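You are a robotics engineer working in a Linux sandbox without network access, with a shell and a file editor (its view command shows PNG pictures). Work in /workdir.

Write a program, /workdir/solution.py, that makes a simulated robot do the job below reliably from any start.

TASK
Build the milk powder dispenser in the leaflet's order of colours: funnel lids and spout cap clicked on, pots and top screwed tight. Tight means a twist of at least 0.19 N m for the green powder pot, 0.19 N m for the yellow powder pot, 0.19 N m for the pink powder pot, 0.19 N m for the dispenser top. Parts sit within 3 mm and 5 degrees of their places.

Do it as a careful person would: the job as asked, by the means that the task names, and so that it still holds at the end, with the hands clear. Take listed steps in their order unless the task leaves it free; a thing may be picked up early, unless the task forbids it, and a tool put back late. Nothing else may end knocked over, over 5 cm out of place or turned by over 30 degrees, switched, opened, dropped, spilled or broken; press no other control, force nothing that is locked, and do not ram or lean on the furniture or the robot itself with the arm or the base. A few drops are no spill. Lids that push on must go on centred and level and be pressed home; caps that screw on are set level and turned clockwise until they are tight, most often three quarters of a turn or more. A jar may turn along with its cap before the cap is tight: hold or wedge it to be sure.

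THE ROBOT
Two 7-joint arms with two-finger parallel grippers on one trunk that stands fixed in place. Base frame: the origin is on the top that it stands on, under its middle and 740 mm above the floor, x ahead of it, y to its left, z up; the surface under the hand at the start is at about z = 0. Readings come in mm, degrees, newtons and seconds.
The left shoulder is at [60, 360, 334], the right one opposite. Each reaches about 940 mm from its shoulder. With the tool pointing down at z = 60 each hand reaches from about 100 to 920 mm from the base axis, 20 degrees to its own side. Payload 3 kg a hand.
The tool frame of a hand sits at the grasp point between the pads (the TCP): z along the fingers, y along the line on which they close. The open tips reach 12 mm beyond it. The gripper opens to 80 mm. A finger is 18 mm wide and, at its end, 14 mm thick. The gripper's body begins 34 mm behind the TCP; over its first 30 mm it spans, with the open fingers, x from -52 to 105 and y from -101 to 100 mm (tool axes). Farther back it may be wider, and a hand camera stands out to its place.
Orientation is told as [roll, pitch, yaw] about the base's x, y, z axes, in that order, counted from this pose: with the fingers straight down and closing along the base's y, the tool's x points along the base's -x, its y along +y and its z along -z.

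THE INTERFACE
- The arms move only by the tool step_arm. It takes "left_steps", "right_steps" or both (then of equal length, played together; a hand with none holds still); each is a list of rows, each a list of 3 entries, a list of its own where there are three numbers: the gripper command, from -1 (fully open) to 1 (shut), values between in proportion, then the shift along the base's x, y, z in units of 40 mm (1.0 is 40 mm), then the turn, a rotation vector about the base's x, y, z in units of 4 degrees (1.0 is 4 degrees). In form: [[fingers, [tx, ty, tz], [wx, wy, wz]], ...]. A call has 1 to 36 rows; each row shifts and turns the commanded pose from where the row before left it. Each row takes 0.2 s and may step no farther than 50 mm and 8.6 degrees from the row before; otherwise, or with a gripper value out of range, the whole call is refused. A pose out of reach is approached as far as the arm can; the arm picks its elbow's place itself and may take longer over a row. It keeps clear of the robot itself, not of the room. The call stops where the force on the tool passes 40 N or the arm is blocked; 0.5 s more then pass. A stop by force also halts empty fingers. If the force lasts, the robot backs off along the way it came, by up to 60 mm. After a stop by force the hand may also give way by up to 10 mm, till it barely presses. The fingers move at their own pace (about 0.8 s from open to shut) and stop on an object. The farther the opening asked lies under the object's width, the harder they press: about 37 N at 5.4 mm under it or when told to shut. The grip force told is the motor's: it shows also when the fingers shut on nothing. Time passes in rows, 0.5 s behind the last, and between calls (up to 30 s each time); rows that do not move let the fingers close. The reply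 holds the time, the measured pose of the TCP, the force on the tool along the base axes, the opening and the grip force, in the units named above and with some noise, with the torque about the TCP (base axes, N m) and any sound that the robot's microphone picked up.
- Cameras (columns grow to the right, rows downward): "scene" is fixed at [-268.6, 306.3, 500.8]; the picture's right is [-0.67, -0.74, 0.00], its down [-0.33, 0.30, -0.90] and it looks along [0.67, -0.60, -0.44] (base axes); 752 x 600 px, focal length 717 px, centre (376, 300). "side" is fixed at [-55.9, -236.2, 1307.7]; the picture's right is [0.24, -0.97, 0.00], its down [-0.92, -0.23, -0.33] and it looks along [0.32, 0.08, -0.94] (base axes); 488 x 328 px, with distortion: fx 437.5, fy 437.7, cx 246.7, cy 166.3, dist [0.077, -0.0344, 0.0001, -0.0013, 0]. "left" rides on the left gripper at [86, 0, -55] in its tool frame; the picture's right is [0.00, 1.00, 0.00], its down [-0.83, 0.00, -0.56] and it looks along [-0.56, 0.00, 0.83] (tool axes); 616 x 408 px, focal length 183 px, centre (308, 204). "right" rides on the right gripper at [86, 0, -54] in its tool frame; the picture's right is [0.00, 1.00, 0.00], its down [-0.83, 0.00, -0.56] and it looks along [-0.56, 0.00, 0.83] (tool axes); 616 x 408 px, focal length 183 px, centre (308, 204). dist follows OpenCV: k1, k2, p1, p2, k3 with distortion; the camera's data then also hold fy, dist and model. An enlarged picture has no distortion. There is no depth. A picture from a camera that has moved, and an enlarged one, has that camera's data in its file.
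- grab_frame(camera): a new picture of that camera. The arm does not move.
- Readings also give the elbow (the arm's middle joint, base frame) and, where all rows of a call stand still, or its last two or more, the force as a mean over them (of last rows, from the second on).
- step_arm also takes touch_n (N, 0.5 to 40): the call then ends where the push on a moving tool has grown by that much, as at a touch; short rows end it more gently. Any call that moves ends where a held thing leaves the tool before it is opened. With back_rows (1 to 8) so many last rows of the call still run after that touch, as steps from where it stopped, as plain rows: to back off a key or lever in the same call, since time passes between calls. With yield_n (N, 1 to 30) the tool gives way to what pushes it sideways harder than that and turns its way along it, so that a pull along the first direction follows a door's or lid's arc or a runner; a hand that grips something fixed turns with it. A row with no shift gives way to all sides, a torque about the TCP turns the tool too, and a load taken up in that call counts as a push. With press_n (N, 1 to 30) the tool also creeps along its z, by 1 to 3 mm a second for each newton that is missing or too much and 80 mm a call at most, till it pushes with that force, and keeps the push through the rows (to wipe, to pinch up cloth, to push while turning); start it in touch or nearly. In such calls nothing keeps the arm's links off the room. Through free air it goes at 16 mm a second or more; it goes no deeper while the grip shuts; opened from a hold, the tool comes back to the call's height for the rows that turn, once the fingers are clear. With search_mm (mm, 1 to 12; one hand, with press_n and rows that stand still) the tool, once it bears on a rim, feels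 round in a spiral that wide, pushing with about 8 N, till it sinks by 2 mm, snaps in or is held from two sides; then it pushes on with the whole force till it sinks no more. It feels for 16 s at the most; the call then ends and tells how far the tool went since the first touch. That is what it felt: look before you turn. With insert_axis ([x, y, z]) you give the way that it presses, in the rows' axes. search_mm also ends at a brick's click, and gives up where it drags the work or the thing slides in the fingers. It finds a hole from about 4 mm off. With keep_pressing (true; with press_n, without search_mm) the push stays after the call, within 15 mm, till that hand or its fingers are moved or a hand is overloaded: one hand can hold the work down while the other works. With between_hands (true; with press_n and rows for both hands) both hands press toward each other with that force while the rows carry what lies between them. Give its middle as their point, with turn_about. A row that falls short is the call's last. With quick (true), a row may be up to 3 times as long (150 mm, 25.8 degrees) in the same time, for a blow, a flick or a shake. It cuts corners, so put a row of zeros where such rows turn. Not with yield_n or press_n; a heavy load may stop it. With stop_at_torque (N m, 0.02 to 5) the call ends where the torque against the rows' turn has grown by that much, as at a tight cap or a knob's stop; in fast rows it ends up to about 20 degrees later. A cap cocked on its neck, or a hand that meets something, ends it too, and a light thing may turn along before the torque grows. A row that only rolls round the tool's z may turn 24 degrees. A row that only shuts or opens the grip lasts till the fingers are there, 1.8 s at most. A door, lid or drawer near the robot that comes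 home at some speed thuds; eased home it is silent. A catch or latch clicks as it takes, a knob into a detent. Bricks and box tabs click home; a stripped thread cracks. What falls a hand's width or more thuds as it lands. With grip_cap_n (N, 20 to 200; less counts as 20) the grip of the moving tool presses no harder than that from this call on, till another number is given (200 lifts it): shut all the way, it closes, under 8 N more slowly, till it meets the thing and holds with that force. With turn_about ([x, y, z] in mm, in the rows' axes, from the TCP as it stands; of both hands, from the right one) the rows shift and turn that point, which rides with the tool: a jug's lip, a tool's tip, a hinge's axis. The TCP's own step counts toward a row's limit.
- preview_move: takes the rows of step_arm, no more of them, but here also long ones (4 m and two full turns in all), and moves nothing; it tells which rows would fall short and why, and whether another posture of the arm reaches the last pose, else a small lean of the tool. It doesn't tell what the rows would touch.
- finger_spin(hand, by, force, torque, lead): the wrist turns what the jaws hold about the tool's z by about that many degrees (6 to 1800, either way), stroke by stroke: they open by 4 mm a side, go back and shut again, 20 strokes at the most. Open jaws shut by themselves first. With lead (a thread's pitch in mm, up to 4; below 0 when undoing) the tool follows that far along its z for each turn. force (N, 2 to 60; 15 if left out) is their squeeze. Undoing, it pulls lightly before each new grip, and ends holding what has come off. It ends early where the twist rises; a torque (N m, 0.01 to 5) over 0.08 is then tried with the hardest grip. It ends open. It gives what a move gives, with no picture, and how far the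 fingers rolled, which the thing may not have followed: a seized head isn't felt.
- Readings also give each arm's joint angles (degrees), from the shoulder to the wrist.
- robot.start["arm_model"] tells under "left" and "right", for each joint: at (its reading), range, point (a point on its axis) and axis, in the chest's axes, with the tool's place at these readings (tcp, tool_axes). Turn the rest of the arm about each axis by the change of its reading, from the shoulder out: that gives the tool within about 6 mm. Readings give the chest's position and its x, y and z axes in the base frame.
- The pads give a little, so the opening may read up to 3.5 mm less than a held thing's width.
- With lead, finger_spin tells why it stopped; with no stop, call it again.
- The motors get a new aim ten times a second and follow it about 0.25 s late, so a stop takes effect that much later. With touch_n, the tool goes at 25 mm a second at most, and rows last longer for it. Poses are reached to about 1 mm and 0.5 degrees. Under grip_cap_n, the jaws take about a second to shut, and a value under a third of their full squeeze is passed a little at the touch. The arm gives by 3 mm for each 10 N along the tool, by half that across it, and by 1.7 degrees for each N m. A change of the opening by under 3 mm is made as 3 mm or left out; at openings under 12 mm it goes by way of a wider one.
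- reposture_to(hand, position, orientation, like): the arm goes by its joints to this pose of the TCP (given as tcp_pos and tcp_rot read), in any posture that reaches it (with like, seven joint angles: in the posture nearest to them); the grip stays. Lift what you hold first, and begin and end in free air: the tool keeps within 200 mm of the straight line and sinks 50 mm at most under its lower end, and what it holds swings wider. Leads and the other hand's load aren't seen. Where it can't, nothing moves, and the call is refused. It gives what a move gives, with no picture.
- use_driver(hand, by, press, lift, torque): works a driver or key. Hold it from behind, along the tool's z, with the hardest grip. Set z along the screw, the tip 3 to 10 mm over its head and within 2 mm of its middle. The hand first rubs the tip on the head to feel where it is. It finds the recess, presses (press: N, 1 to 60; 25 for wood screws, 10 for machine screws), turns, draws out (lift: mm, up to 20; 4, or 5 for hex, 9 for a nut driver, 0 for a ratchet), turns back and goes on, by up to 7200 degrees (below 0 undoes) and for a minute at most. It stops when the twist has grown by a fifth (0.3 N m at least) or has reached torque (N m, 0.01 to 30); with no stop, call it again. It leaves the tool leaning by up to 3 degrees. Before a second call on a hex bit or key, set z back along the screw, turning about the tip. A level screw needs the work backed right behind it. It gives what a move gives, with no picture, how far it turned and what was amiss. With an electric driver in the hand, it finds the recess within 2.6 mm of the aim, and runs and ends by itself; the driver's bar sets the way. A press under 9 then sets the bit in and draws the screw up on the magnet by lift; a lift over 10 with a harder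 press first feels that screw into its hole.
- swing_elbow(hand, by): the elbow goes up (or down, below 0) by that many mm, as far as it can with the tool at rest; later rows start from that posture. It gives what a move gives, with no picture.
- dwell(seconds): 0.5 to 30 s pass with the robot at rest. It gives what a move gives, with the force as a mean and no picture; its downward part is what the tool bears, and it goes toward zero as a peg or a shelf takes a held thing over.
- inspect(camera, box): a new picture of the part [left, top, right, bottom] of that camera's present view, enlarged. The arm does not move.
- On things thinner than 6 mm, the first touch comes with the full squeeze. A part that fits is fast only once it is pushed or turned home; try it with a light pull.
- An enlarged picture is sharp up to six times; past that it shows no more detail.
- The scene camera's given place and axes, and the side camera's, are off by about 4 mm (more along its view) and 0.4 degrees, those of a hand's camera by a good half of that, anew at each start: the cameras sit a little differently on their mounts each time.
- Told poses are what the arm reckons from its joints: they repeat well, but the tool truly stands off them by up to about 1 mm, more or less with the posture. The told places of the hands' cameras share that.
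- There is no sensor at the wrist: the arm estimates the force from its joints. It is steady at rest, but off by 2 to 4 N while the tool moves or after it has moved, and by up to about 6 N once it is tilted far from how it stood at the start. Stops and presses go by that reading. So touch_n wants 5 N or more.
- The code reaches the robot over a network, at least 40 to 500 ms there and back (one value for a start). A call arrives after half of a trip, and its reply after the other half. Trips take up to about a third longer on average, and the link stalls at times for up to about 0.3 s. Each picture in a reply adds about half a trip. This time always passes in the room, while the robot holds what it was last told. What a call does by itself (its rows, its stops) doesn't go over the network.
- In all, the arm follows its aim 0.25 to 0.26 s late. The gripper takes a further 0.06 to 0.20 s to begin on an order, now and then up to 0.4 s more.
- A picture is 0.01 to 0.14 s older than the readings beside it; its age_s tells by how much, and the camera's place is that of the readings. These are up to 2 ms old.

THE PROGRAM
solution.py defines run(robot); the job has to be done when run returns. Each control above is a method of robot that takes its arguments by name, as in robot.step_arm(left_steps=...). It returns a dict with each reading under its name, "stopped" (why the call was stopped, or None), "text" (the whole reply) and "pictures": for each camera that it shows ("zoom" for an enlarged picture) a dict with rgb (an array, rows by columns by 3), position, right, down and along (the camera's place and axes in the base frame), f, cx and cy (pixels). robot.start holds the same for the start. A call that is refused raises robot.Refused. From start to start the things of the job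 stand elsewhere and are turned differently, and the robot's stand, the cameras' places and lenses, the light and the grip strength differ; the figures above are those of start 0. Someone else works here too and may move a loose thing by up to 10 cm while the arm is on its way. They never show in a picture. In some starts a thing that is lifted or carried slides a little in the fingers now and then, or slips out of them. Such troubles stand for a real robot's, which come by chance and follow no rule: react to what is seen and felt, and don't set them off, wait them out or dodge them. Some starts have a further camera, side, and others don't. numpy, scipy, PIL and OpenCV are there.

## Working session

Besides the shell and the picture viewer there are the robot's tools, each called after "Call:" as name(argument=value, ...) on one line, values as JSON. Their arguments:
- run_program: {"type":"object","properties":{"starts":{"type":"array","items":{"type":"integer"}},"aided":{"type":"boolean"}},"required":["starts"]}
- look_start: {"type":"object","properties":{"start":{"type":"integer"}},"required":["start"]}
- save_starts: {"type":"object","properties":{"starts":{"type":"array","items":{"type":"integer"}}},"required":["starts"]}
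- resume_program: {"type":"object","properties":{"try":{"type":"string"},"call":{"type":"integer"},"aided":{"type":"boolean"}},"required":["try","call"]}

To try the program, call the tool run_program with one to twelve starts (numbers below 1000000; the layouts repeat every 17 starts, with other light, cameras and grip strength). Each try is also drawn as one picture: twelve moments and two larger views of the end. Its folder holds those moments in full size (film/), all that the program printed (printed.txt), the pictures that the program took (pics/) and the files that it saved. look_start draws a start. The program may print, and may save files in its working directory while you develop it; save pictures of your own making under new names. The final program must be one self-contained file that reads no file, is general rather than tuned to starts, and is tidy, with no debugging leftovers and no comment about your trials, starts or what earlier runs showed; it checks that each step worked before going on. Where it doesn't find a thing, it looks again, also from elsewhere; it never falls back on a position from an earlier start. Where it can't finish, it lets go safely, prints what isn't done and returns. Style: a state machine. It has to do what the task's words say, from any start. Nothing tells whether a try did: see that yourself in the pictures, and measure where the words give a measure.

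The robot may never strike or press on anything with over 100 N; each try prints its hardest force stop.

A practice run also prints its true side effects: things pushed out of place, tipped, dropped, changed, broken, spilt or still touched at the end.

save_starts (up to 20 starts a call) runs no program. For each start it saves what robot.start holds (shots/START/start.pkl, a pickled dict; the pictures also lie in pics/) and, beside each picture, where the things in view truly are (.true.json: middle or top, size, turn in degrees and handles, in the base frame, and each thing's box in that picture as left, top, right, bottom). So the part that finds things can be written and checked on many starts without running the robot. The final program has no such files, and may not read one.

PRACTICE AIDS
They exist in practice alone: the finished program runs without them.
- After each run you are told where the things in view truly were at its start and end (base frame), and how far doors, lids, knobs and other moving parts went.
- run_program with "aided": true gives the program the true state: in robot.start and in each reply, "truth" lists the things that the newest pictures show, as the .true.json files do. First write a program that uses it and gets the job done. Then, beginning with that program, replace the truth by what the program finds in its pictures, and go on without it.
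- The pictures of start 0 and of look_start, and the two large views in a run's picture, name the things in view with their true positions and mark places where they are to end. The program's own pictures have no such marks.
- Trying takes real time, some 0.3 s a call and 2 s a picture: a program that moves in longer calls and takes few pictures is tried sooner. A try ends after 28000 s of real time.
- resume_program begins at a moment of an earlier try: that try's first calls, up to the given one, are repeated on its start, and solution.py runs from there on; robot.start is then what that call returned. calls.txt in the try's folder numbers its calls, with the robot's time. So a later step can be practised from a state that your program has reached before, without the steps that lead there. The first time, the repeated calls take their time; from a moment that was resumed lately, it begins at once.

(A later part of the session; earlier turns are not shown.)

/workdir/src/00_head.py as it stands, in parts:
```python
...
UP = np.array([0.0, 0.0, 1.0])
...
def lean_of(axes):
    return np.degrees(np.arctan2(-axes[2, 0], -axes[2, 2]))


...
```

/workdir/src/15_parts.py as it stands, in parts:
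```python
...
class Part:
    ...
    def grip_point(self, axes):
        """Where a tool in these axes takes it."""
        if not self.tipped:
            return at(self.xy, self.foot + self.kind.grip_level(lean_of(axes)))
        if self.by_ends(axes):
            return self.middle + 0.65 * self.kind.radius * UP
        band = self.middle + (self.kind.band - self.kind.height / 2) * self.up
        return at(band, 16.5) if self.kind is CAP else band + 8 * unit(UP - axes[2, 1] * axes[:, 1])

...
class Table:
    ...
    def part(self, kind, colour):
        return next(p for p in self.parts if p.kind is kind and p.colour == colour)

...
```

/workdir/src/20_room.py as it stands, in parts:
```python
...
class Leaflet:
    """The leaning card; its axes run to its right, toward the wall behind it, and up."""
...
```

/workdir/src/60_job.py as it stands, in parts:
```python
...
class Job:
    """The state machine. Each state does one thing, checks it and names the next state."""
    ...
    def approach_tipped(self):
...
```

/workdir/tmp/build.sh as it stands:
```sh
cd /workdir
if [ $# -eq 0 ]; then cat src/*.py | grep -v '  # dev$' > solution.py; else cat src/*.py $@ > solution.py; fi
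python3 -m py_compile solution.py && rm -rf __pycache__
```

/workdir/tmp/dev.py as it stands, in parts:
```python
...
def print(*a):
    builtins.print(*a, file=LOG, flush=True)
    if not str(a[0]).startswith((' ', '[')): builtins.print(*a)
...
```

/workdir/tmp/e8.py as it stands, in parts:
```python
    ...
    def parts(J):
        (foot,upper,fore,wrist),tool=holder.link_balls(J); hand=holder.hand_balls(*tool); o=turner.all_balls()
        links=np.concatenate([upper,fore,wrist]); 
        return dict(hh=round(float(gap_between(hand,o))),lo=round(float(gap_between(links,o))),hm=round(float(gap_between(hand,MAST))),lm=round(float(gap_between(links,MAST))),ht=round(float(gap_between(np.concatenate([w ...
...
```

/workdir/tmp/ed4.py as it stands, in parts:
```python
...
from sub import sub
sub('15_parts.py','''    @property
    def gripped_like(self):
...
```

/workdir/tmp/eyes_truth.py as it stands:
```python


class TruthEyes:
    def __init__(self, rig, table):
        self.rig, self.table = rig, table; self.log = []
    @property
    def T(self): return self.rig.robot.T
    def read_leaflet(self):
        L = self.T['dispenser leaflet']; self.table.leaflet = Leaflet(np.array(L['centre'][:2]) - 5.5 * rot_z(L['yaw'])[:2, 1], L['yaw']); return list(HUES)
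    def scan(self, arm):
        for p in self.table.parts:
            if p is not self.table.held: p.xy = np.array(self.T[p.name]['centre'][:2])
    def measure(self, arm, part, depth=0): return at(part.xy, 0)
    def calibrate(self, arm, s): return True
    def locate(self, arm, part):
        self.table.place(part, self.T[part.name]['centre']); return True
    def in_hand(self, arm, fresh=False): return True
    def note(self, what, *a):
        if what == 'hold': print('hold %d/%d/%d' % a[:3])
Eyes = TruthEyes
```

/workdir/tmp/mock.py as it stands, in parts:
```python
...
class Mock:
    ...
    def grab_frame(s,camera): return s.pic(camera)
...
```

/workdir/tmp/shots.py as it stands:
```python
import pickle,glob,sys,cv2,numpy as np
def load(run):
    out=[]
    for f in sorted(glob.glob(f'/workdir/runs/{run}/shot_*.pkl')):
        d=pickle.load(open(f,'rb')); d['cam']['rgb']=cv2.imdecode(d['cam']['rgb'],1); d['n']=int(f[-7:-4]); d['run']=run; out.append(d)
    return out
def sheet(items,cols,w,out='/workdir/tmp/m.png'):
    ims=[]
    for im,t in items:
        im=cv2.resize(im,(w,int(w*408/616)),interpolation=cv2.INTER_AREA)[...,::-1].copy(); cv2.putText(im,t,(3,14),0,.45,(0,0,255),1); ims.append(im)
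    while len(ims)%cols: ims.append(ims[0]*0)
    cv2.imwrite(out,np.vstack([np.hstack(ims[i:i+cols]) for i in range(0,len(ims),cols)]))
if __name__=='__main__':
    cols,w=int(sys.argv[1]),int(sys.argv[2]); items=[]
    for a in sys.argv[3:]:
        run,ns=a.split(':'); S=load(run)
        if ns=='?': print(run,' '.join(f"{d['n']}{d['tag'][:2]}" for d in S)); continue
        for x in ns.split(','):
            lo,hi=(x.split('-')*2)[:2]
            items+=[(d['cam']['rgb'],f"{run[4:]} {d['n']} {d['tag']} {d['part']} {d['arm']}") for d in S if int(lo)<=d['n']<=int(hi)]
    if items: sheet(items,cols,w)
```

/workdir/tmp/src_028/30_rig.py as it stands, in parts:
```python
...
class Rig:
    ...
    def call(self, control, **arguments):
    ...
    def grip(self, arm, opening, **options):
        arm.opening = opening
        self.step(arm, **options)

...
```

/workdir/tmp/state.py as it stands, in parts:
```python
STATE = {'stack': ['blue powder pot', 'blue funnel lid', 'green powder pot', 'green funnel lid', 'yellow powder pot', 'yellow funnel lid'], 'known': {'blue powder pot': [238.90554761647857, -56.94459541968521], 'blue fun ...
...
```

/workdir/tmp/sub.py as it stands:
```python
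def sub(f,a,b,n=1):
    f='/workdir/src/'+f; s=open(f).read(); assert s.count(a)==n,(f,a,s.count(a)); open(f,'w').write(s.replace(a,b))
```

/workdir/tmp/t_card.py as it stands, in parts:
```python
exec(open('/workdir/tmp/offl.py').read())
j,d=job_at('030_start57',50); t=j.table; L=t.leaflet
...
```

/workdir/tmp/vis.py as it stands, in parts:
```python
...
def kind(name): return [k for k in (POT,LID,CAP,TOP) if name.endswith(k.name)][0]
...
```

Call:
resume_program(try="030_start57", call=507, aided=true)

```text
start 57: the program ran to its end; ended at 2194 s after 639 calls; force stops 1, the hardest at 50 N; side effects: none; picture: runs/031_start57/film.png
truly, at the start (base frame, mm): blue powder pot middle [346.0, -264.0, 26.0], turned 62.0 degrees; blue funnel lid middle [188.0, -156.0, 12.0], turned 41.0 degrees; green powder pot middle [437.0, -442.0, 26.0], turned -85.0 degrees; green funnel lid middle [292.0, -352.0, 12.0], turned -123.0 degrees; yellow powder pot middle [192.0, 84.0, 26.0], turned -165.0 degrees; yellow funnel lid middle [62.0, 180.0, 12.0], turned 125.0 degrees; pink powder pot middle [519.0, -294.0, 26.0], turned -1.0 degrees; pink funnel lid middle [645.0, -478.0, 12.0], turned -131.0 degrees; spout cap middle [264.0, -170.0, 6.0], turned 132.0 degrees; dispenser top middle [407.0, -172.0, 14.0], turned 86.0 degrees; dispenser leaflet middle [527.0, 7.0, 133.0], turned -44.0 degrees
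truly, at the end (base frame, mm): blue powder pot middle [276.0, -327.0, 29.0], turned 24.0 degrees; blue funnel lid middle [263.0, -298.0, 29.0], turned 24.0 degrees; green powder pot middle [254.0, -277.0, 29.0], turned -156.0 degrees; green funnel lid middle [241.0, -248.0, 29.0], turned 24.0 degrees; yellow powder pot middle [469.0, -638.0, 29.0], turned 35.0 degrees; yellow funnel lid middle [239.0, -58.0, 12.0], turned 50.0 degrees; pink powder pot middle [300.0, -61.0, 26.0], turned 26.0 degrees; pink funnel lid middle [645.0, -478.0, 12.0], turned -131.0 degrees; spout cap middle [264.0, -170.0, 6.0], turned 132.0 degrees; dispenser top middle [407.0, -172.0, 14.0], turned 86.0 degrees; dispenser leaflet middle [527.0, 7.0, 133.0], turned -44.0 degrees
set_on: the stack is not where it was
search: not found: blue powder pot, blue funnel lid, green powder pot, green funnel lid, yellow powder pot, yellow funnel lid
search: not found: blue powder pot, blue funnel lid, green powder pot, green funnel lid, yellow powder pot, yellow funnel lid
search: not found: blue powder pot, blue funnel lid, green powder pot, green funnel lid, yellow powder pot, yellow funnel lid
search: not found: blue powder pot, blue funnel lid, green powder pot, green funnel lid, yellow powder pot, yellow funnel lid
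search: not found: blue powder pot, blue funnel lid, green powder pot, green funnel lid, yellow powder pot, yellow funnel lid
search: not found: blue powder pot, blue funnel lid, green powder pot, green funnel lid, yellow powder pot, yellow funnel lid
search: not found: blue powder pot, blue funnel lid, green powder pot, green funnel lid, yellow powder pot, yellow funnel lid
search: not found: blue powder pot, blue funnel lid, green powder pot, green funnel lid, yellow powder pot, yellow funnel lid
search: not found: blue powder pot, blue funnel lid, green powder pot, green funnel lid, yellow powder pot, yellow funnel lid
search: not found: blue powder pot, blue funnel lid, green powder pot, green funnel lid, yellow powder pot, yellow funnel lid
Not done: pink powder pot, pink funnel lid, spout cap, dispenser top
```

```bash
cd /workdir; cut -c1-200 runs/031_start57/log.txt | grep -v "twist " | head -50
```

```text
[4] search None right score 21 lean -0 [ 400. -330.  480.] spot None
    cand #2 yellow funnel lid [ 261. -141.] 0.15 -0.14 1.00
    cand #3 pink powder pot [ 506. -190.] 0.65 -0.01 0.00
  scan #1 right pinpot [-1. -0.]
[10] go_empty pink powder pot left score -6 lean 0 [ 483. -202.   98.] spot None
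  scan #4 left distop [ 2. -0.]
  lies pink powder pot [-0.29  0.96  0.  ] 0.64 [ 2.67 -0.94] 90
[21] stand_up pink powder pot left score 6 lean -60 [ 390. -228.   98.] spot None
   TRUTH MOVED pink powder pot [489.0, -285.0, 39.0] [478.0, -278.0, 26.0] 0
[26] search pink powder pot right score 22 lean -0 [ 400. -331.  480.] spot None
    cand #7 pink powder pot [ 478. -278.] 0.59 0.07 1.00
  scan #6 right pinpot [-1. -0.]
[33] go_empty pink powder pot right score 20 lean -0 [ 477. -278.   96.] spot None
  scan #8 right distop [-0.  1.]
  lies pink powder pot [0. 0. 1.] 0.63 [0.47 0.72] 0
  measure #10 pink powder pot right err [0.37 0.68] z 0.2 q 0.63 tilt 0
  in_hand #11 pink powder pot [ 0.01 -0.12  0.06  0.95] q 0.57 fresh true [-0.44 -0.68 -0.  ] 0 w 56.6
[45] carry pink powder pot right score 14 lean -0 [213. -12. 242.] spot None
  in_hand #12 pink powder pot [-0.05 -0.33  0.21 -0.28] q 0.53  true [-0.78 -0.   -0.1 ] 0 w 56.6
  measure #13 yellow funnel lid right err [-2.55  6.87] z -176.1 q 0.21 tilt 0
  scan #14 right
set_on: the stack is not where it was
[51] search pink powder pot right score 16 lean -0 [ 400. -330.  480.] spot None
    cand #16 yellow funnel lid [ 429. -556.] 0.20 0.04 1.00
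    cand #17 yellow funnel lid [ 727. -518.] 0.20 0.36 1.00
    cand #18 yellow funnel lid [ 523. -680.] 0.05 -0.24 1.00
  scan #15 right
[58] search pink powder pot left score 16 lean -0 [350.  90. 480.] spot None
    cand #20 yellow funnel lid [ 416. -444.] 0.18 0.12 1.00
    cand #21 yellow funnel lid [ 508. -518.] 0.14 -0.08 1.00
    cand #22 yellow funnel lid [ 750. -293.] 0.14 -0.03 1.00
  scan #19 left
[63] search pink powder pot left score 21 lean -0 [350.  90. 480.] spot None
    cand #24 yellow funnel lid [ 458. -430.] 0.17 0.03 1.00
    cand #25 yellow funnel lid [ 571. -482.] 0.06 -0.16 1.00
    cand #26 yellow funnel lid [295.  -2.] 0.12 -0.43 1.00
  scan #23 left
[71] search pink powder pot right score 22 lean -0 [ 400. -330.  481.] spot None
  scan #27 right
[73] search pink powder pot left score 8 lean -0 [280. 200. 480.] spot None
    cand #29 yellow funnel lid [276.  20.] 0.11 -0.12 1.00
  scan #28 left
[77] search pink powder pot right score 21 lean -0 [ 280. -150.  480.] spot None
    cand #31 yellow funnel lid [279. -87.] 0.09 -0.00 1.00
  scan #30 right
[84] search pink powder pot right score 18 lean -0 [ 350. -400.  480.] spot None
    cand #33 yellow funnel lid [ 440. -552.] 0.21 0.07 1.00
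    cand #34 yellow funnel lid [ 540. -672.] 0.08 -0.29 1.00
    cand #35 yellow funnel lid [ 810. -382.] 0.11 -0.17 1.00
  scan #32 right
```

View /workdir/runs/031_start57/film.png

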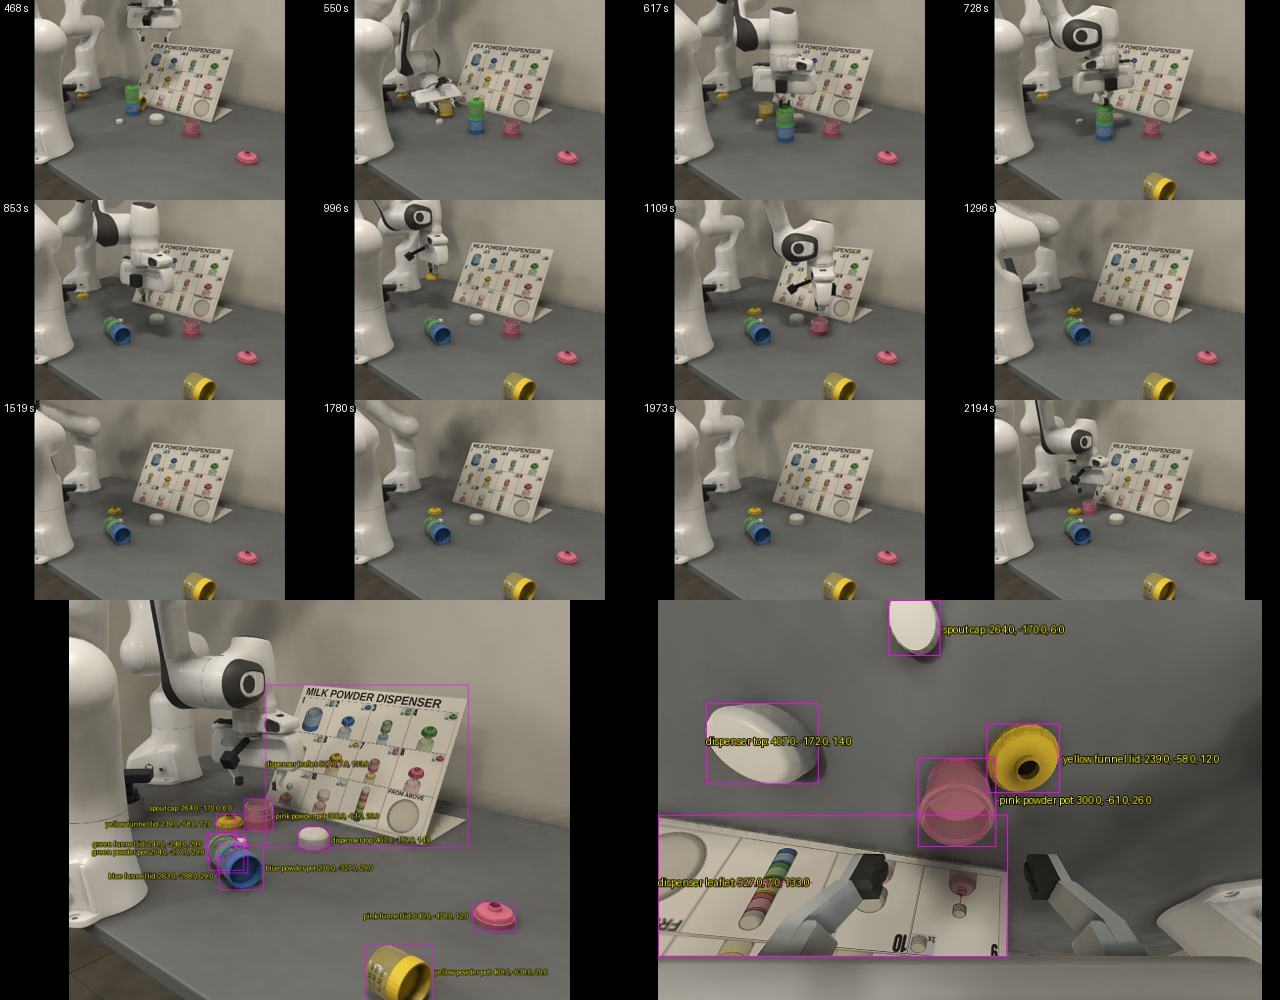

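```bash
cd /workdir; ls runs/025_start0 | grep shot | tail -2; python3 - <<'EOF'
import pickle,glob
for f in sorted(glob.glob('/workdir/runs/025_start0/shot_*.pkl'))[-3:]:
    d=pickle.load(open(f,'rb')); print(f,d['call'],d['stack'],{k:(v['centre'],v['tilt']) for k,v in d['truth'].items() if v['tilt']>20})
EOF
cat runs/027_start0/log.txt | head -5 | cut -c1-200; ls runs | tail -22 | tr '\n' ' '
```

```text
shot_060.pkl
shot_061.pkl
/workdir/runs/025_start0/shot_059.pkl 258 ['blue powder pot'] {'blue powder pot': ([478.0, -223.0, 26.0], 180), 'green powder pot': ([514.0, -318.0, 29.0], 90), 'green funnel lid': ([258.0, -276.0, 12.0], 180), 'yellow funnel lid': ([389.0, -94.0, 12.0], 180), 'pink powder pot': ([233.0, -112.0, 28.0], 90), 'spout cap': ([311.0, -447.0, 6.0], 180), 'dispenser top': ([324.0, -254.0, 14.0], 180)}
/workdir/runs/025_start0/shot_060.pkl 265 ['blue powder pot'] {'blue powder pot': ([478.0, -223.0, 26.0], 180), 'green powder pot': ([514.0, -318.0, 29.0], 90), 'green funnel lid': ([258.0, -276.0, 12.0], 180), 'yellow funnel lid': ([389.0, -94.0, 12.0], 180), 'pink powder pot': ([233.0, -112.0, 28.0], 90), 'spout cap': ([311.0, -447.0, 6.0], 180), 'dispenser top': ([324.0, -254.0, 14.0], 180)}
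/workdir/runs/025_start0/shot_061.pkl 267 ['blue powder pot'] {'blue powder pot': ([478.0, -223.0, 26.0], 180), 'green powder pot': ([514.0, -318.0, 29.0], 90), 'green funnel lid': ([258.0, -276.0, 12.0], 180), 'yellow funnel lid': ([389.0, -94.0, 12.0], 180), 'pink powder pot': ([233.0, -112.0, 28.0], 90), 'spout cap': ([311.0, -447.0, 6.0], 180), 'dispenser top': ([324.0, -254.0, 14.0], 180)}
[9] search None right score 17 lean -0 [ 400. -329.  480.]
    cand #2 blue powder pot [ 486. -218.] 0.70 0.09 -1.00
    cand #2 blue funnel lid [ 486. -218.] 0.45 0.08 1.00
    cand #3 blue funnel lid [226.  64.] 0.68 -0.93 1.00
    cand #3 blue powder pot [226.  64.] 0.37 -0.25 1.00
024_start2 024_start4 025_start0 025_start2 025_start4 026_start0 027_start0 028_start46 028_start48 028_start50 028_start54 028_start56 028_start57 028_start61 028_start62 028_start63 028_start64 028_start65 028_start66 029_start57 030_start57 031_start57 
```

```bash
cd /workdir; python3 tmp/mk_resume.py 025_start0 61; cat > tmp/e19.py <<'EOF'

def run(robot):
    for h in ('left', 'right'):
        if h not in robot.start['pictures']: robot.start['pictures'][h] = robot.grab_frame(camera=h)['pictures'][h]
    job = Job(robot); t = job.table
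    t.leaflet = Leaflet(np.array(STATE['leaflet'][0]), STATE['leaflet'][1]); t.stack, job.fast = job.steps[:1], job.steps[:1]
    job.rig.call('grab_frame', camera='scene'); job.uncalibrated = []
    for a in job.rig.arms: job.rig.grip(a, 80.0)
    for p in t.parts: p.fallen = job.eyes.T.get(p.name, {'tilt': 99})['tilt'] > 30
    go = job.go
    def spy(ways):
        arm = go(ways); print(f'[{job.eyes.calls}] {traceback.extract_stack(limit=2)[0].name} {job.cargo and job.cargo.name} {arm.name} score {job.way.score:.0f} lean {lean_of(job.way.axes):.0f} {arm.pos.round()} along {job.cargo and job.cargo.up @ job.way.axes[:, 1]} w {arm.width}'); return arm
    pick = job.plan.pickups; done = Counter()
    def pickups(arm, part, without=()):
        ways = pick(arm, part, without); done[part] += 1
        along = lambda w: abs(part.up @ w.axes[:, 1])
        if part.inverted: return ways
        if done[part] <= 2: return [w for w in ways if (along(w) > 0.99 if part.colour == 'green' else 0.9 < along(w) < 0.99 and abs(lean_of(w.axes)) > 20)]
        if done[part] <= 4: return [w for w in ways if 0.2 < along(w) < 0.3 and (part.colour == 'green' or abs(w.axes[2, 1]) > 0.2)]
        return ways
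    job.plan.pickups = pickups
    def tipped():
        side = [p for p in t.parts if p.tipped and not p.inverted]
        if not side: return None
        t.parts.sort(key=lambda p: p not in side); return Job.approach_tipped(job)
    job.go = spy; job.take_stand = job.decide; job.choose_site = job.approach = lambda: None; job.approach_tipped = tipped
    job.run(); job.rig.call('grab_frame', camera='scene')
    print([(p.name, job.eyes.T[p.name]['tilt']) for p in t.parts if job.eyes.T[p.name]['tilt']])
EOF
sh tmp/build.sh tmp/dev.py tmp/state.py tmp/e19.py
```

```text
call 267 ['blue powder pot'] None
```

Call:
resume_program(try="025_start0", call=267, aided=true)

```text
start 0: the program ran to its end; ended at 590 s after 89 calls; force stops 0; side effects: none; picture: runs/032_start0/film.png
truly, at the start (base frame, mm): blue powder pot middle [484.0, -239.0, 26.0], turned 4.0 degrees; blue funnel lid middle [213.0, 66.0, 12.0], turned -110.0 degrees; green powder pot middle [513.0, -356.0, 26.0], turned 35.0 degrees; green funnel lid middle [256.0, -172.0, 12.0], turned 108.0 degrees; yellow powder pot middle [170.0, -89.0, 26.0], turned -77.0 degrees; yellow funnel lid middle [423.0, -136.0, 12.0], turned 23.0 degrees; pink powder pot middle [336.0, -23.0, 26.0], turned -119.0 degrees; pink funnel lid middle [370.0, -408.0, 12.0], turned -148.0 degrees; spout cap middle [278.0, -360.0, 6.0], turned 124.0 degrees; dispenser top middle [312.0, -276.0, 14.0], turned 163.0 degrees; dispenser leaflet middle [505.0, 90.0, 133.0], turned -49.0 degrees
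truly, at the end (base frame, mm): blue powder pot middle [478.0, -223.0, 26.0], turned 179.0 degrees; blue funnel lid middle [213.0, 66.0, 12.0], turned -110.0 degrees; green powder pot middle [525.0, -301.0, 26.0], turned -90.0 degrees; green funnel lid middle [258.0, -276.0, 12.0], turned -116.0 degrees; yellow powder pot middle [169.0, -88.0, 26.0], turned -77.0 degrees; yellow funnel lid middle [389.0, -94.0, 12.0], turned 23.0 degrees; pink powder pot middle [225.0, -180.0, 26.0], turned -122.0 degrees; pink funnel lid middle [373.0, -409.0, 12.0], turned -148.0 degrees; spout cap middle [311.0, -447.0, 6.0], turned -36.0 degrees; dispenser top middle [324.0, -254.0, 14.0], turned 27.0 degrees; dispenser leaflet middle [505.0, 90.0, 133.0], turned -49.0 degrees
grasp: the right fingers shut to 42.8 mm, not 52.0
grasp: the green powder pot lies otherwise than it seemed
grasp: the right fingers shut to 38.1 mm, not 52.0
grasp: the pink powder pot is not where it was
Not done: blue funnel lid, green powder pot, green funnel lid, yellow powder pot, yellow funnel lid, pink powder pot, pink funnel lid, spout cap, dispenser top
```

```bash
cd /workdir; grep -v "cand\|scan" runs/032_start0/log.txt | cut -c1-200; cd tmp; python3 shots.py 1 1 032_start0:?
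```

```text
[9] search None right score 17 lean -0 [ 400. -330.  480.] along None w 80.0
[23] search None left score 17 lean -0 [350.  90. 480.] along None w 79.8
[28] go_empty green powder pot right score -29 lean -15 [ 530. -319.  108.] along -0.9999999999999999 w 74.0
  lies green powder pot [-0.07 -1.    0.  ] 0.44 [ 3.17 -0.39] 90
   TRUTH MOVED green powder pot [514.0, -318.0, 29.0] [513.0, -314.0, 29.0] 91
grasp: the right fingers shut to 42.8 mm, not 52.0
   TRUTH MOVED green powder pot [513.0, -314.0, 29.0] [513.0, -297.0, 29.0] 90
   TRUTH MOVED green powder pot [513.0, -297.0, 29.0] [525.0, -301.0, 26.0] 180
[39] go_empty green powder pot right score 7 lean 30 [ 524. -348.   97.] along 0.25881904510252074 w 79.8
  lies green powder pot [ 0. -0. -1.] 0.46 [0.64 3.52] 180
grasp: the green powder pot lies otherwise than it seemed
[47] go_empty pink powder pot right score -44 lean -45 [ 292. -109.  108.] along 0.9659258262890683 w 73.8
  lies pink powder pot [-0.27  0.96  0.  ] 0.61 [ 2.74 -0.15] 90
   TRUTH MOVED pink powder pot [233.0, -112.0, 28.0] [231.0, -123.0, 33.0] 98
grasp: the right fingers shut to 38.1 mm, not 52.0
   TRUTH MOVED pink powder pot [231.0, -123.0, 33.0] [232.0, -138.0, 30.0] 95
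   TRUTH MOVED pink powder pot [232.0, -138.0, 30.0] [234.0, -178.0, 29.0] 90
[60] go_empty pink powder pot left score -10 lean 10 [252. -94.  97.] along 0.2588190451025209 w 79.8
  lies pink powder pot [ 0. -0. -1.] 0.2 [-13.93  50.17] 90
grasp: the pink powder pot is not where it was
[63] search pink powder pot right score 20 lean -0 [ 400. -330.  480.] along -1.2246467991473532e-16 w 79.8
[66] go_empty pink powder pot left score 15 lean -0 [ 234. -180.   97.] along 9.125394452895811e-18 w 79.8
  lies pink powder pot [-0.16  0.99  0.  ] 0.63 [-0.47 -0.77] 90
[79] stand_up pink powder pot left score 4 lean -60 [ 320. -153.   96.] along 0.9950028971736322 w 57.2
   TRUTH MOVED pink powder pot [211.0, -182.0, 37.0] [225.0, -180.0, 26.0] 0
[84] search pink powder pot right score 24 lean -0 [ 400. -330.  480.] along 0.0 w 79.8
Not done: blue funnel lid, green powder pot, green funnel lid, yellow powder pot, yellow funnel lid, pink powder pot, pink funnel lid, spout cap, dispenser top
[('green powder pot', 180), ('blue powder pot', 180), ('green funnel lid', 180), ('yellow funnel lid', 180), ('spout cap', 180), ('dispenser top', 180)]
032_start0 1sc 2_i 3_i 4_i 5_i 6_i 7_i 8_i 9_i 10_i 11_i 12_i 13sc 14_i 15sc 16lo 17sc 18lo 19sc 20lo 21sc 22lo 23sc 24_i 25sc 26lo 27sc 28_i
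```

View /workdir/runs/032_start0/film.png

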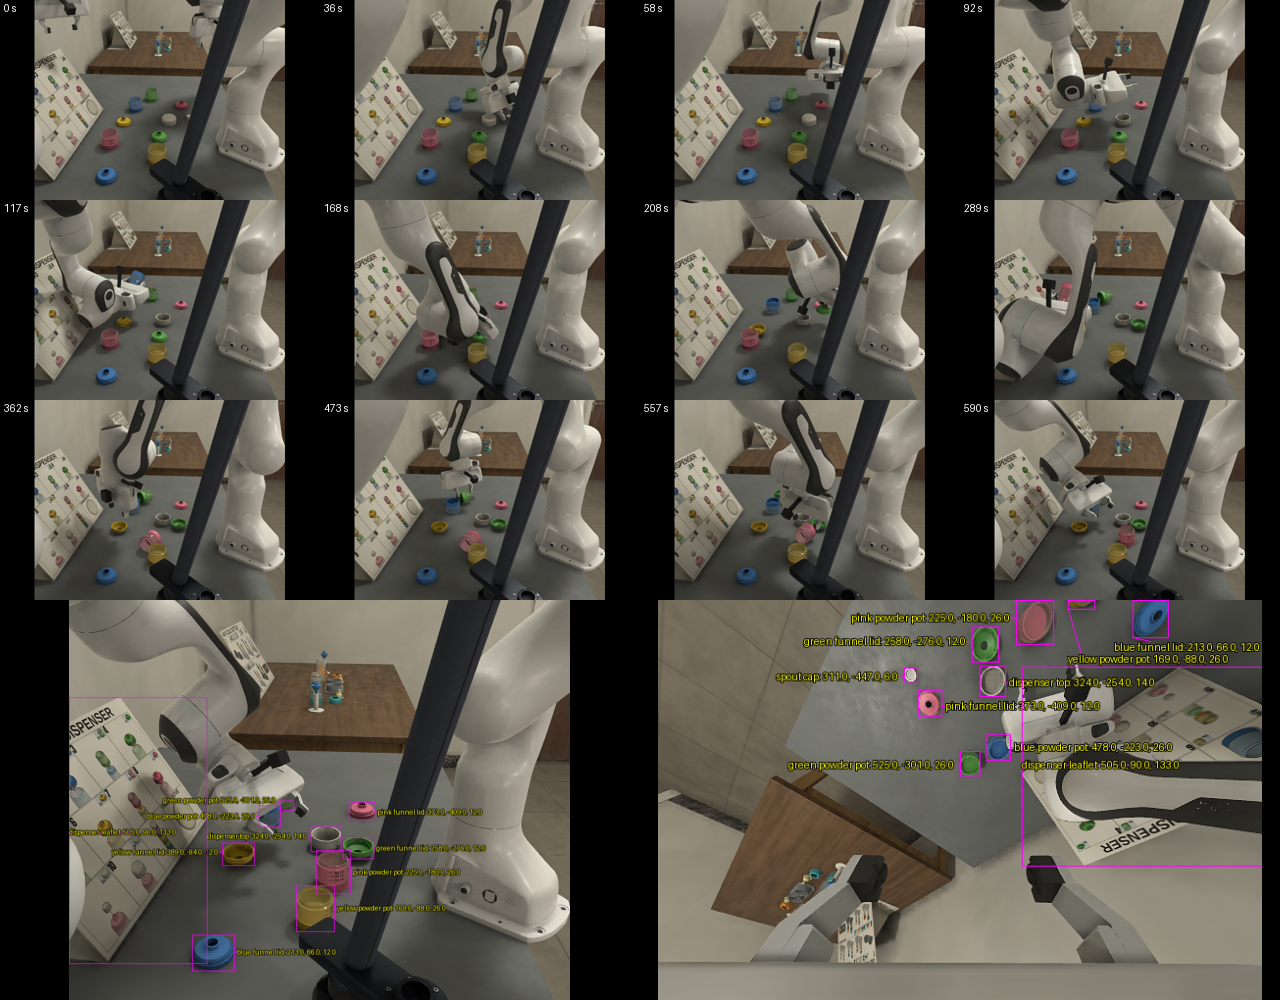

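```bash
cd /workdir; python3 - <<'EOF'
import sys; sys.path.insert(0,'/workdir/tmp')
from sub import sub
sub('15_parts.py','return self.middle + 0.65 * self.kind.radius * UP','return self.middle - 0.95 * self.kind.radius * axes[:, 2]')
EOF
sh tmp/build.sh tmp/dev.py tmp/state.py tmp/e19.py
```

```text
(no output)
```

Call:
resume_program(try="025_start0", call=267, aided=true)

```text
start 0: the program ran to its end; ended at 639 s after 118 calls; force stops 0; side effects: none; picture: runs/033_start0/film.png
truly, at the start (base frame, mm): blue powder pot middle [484.0, -239.0, 26.0], turned 4.0 degrees; blue funnel lid middle [213.0, 66.0, 12.0], turned -110.0 degrees; green powder pot middle [513.0, -356.0, 26.0], turned 35.0 degrees; green funnel lid middle [256.0, -172.0, 12.0], turned 108.0 degrees; yellow powder pot middle [170.0, -89.0, 26.0], turned -77.0 degrees; yellow funnel lid middle [423.0, -136.0, 12.0], turned 23.0 degrees; pink powder pot middle [336.0, -23.0, 26.0], turned -119.0 degrees; pink funnel lid middle [370.0, -408.0, 12.0], turned -148.0 degrees; spout cap middle [278.0, -360.0, 6.0], turned 124.0 degrees; dispenser top middle [312.0, -276.0, 14.0], turned 163.0 degrees; dispenser leaflet middle [505.0, 90.0, 133.0], turned -49.0 degrees
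truly, at the end (base frame, mm): blue powder pot middle [478.0, -223.0, 26.0], turned 179.0 degrees; blue funnel lid middle [213.0, 66.0, 12.0], turned -110.0 degrees; green powder pot middle [460.0, -330.0, 26.0], turned -88.0 degrees; green funnel lid middle [258.0, -276.0, 12.0], turned -116.0 degrees; yellow powder pot middle [169.0, -88.0, 26.0], turned -77.0 degrees; yellow funnel lid middle [389.0, -94.0, 12.0], turned 23.0 degrees; pink powder pot middle [282.0, -82.0, 26.0], turned -166.0 degrees; pink funnel lid middle [373.0, -409.0, 12.0], turned -148.0 degrees; spout cap middle [311.0, -447.0, 6.0], turned -36.0 degrees; dispenser top middle [324.0, -254.0, 14.0], turned 27.0 degrees
grasp: the right hand was stopped: stopped in row 4 (right hand): the held thing left the tool; the commanded pose is now the measured one
Not done: blue funnel lid, green powder pot, green funnel lid, yellow powder pot, yellow funnel lid, pink powder pot, pink funnel lid, spout cap, dispenser top
```

```bash
cd /workdir; grep -v "cand\|scan" runs/033_start0/log.txt | cut -c1-200
```

```text
[9] search None right score 17 lean -0 [ 400. -330.  480.] along None w 80.0
[23] search None left score 17 lean -0 [350.  90. 480.] along None w 79.8
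[28] go_empty green powder pot right score -29 lean -0 [ 515. -318.  117.] along -1.0 w 74.0
  lies green powder pot [-0.06 -1.    0.  ] 0.44 [ 2.51 -0.71] 90
[39] stand_up green powder pot right score 22 lean -0 [ 460. -340.  117.] along -0.9798101185239687 w 51.3
   TRUTH MOVED green powder pot [456.0, -339.0, 30.0] [459.0, -340.0, 29.0] 90
[45] search green powder pot right score 21 lean -0 [ 400. -330.  480.] along 0.0 w 74.2
[50] go_empty green powder pot right score 3 lean 30 [ 462. -372.   98.] along 0.2588190451025214 w 80.0
  lies green powder pot [-0.17 -0.98  0.  ] 0.43 [1.09 1.65] 90
   TRUTH MOVED green powder pot [459.0, -340.0, 29.0] [461.0, -346.0, 29.0] 90
[67] stand_up green powder pot right score 2 lean -60 [ 433. -440.   90.] along 0.08666032516128212 w 56.6
   TRUTH MOVED green powder pot [461.0, -331.0, 42.0] [460.0, -330.0, 26.0] 0
[73] search green powder pot right score 19 lean -0 [ 400. -330.  480.] along 0.0 w 79.6
[79] go_empty pink powder pot right score -45 lean -45 [ 312. -108.  108.] along 0.9659258262890682 w 73.6
  lies pink powder pot [-0.27  0.96  0.  ] 0.64 [ 2.81 -0.4 ] 90
   TRUTH MOVED pink powder pot [233.0, -112.0, 28.0] [231.0, -114.0, 30.0] 93
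   call 86 step_arm ['stopped in row 4 (right hand): the held thing left the tool; the commanded pose is now the measured one']
grasp: the right hand was stopped: stopped in row 4 (right hand): the held thing left the tool; the commanded pose is now the measured one
[89] search pink powder pot right score 20 lean -0 [ 401. -329.  479.] along 0.0 w 79.5
[96] go_empty pink powder pot right score -8 lean 10 [271. -83.  96.] along 0.2588190451025212 w 79.5
  lies pink powder pot [-0.49  0.87  0.  ] 0.42 [ 1.05 -3.9 ] 90
   TRUTH MOVED pink powder pot [260.0, -105.0, 29.0] [258.0, -108.0, 30.0] 87
[107] stand_up pink powder pot right score 1 lean -60 [ 354. -154.   92.] along 0.2675773792948863 w 56.5
   TRUTH MOVED pink powder pot [274.0, -74.0, 37.0] [282.0, -82.0, 26.0] 0
[113] search pink powder pot right score 20 lean -0 [ 400. -330.  480.] along 0.0 w 79.5
Not done: blue funnel lid, green powder pot, green funnel lid, yellow powder pot, yellow funnel lid, pink powder pot, pink funnel lid, spout cap, dispenser top
[('blue powder pot', 180), ('green funnel lid', 180), ('yellow funnel lid', 180), ('spout cap', 180), ('dispenser top', 180)]
```

```bash
cd /workdir; (OPENBLAS_NUM_THREADS=1 python3 tmp/mock.py 12 6 0 > /tmp/m1.txt 2>&1 &); OPENBLAS_NUM_THREADS=1 python3 tmp/mock.py 15 5 13 > /tmp/m2.txt 2>&1; sleep 20; cat /tmp/m1.txt /tmp/m2.txt | cut -c1-400; sh tmp/build.sh tmp/dev.py
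```

```text
12 72s calls 335 travel 106 site [380. -40.] 10  ['hold 45/101/8', 'hold 180/25/0', 'hold 45/0/12', 'hold 45/0/2']
6 96s calls 326 travel 108 site [300. -60.] 10  ['hold 180/101/-1', 'hold 180/25/-3', 'hold 45/0/7', 'hold 45/0/0']
0 39s calls 302 travel 87 site [ 484. -239.] 10  ['hold 90/101/11', 'hold 90/25/1', 'hold 45/0/10', 'hold 90/0/5']
15 119s calls 316 travel 96 site [440. 180.] 10  ['hold 135/79/3', 'hold 90/47/-1', 'hold 135/0/12', 'hold 90/0/6']
5 64s calls 338 travel 110 site [ 360. -320.] 10  ['hold 90/101/1', 'hold 45/47/2', 'hold 90/0/9', 'hold 45/0/5']
13 109s calls 375 travel 126 site [ 460. -200.] 10  ['tighten: the other hand cannot reach the lid', 'hold 135/101/-3', 'hold 135/47/3', 'hold 45/0/10', 'hold 180/0/4']
```

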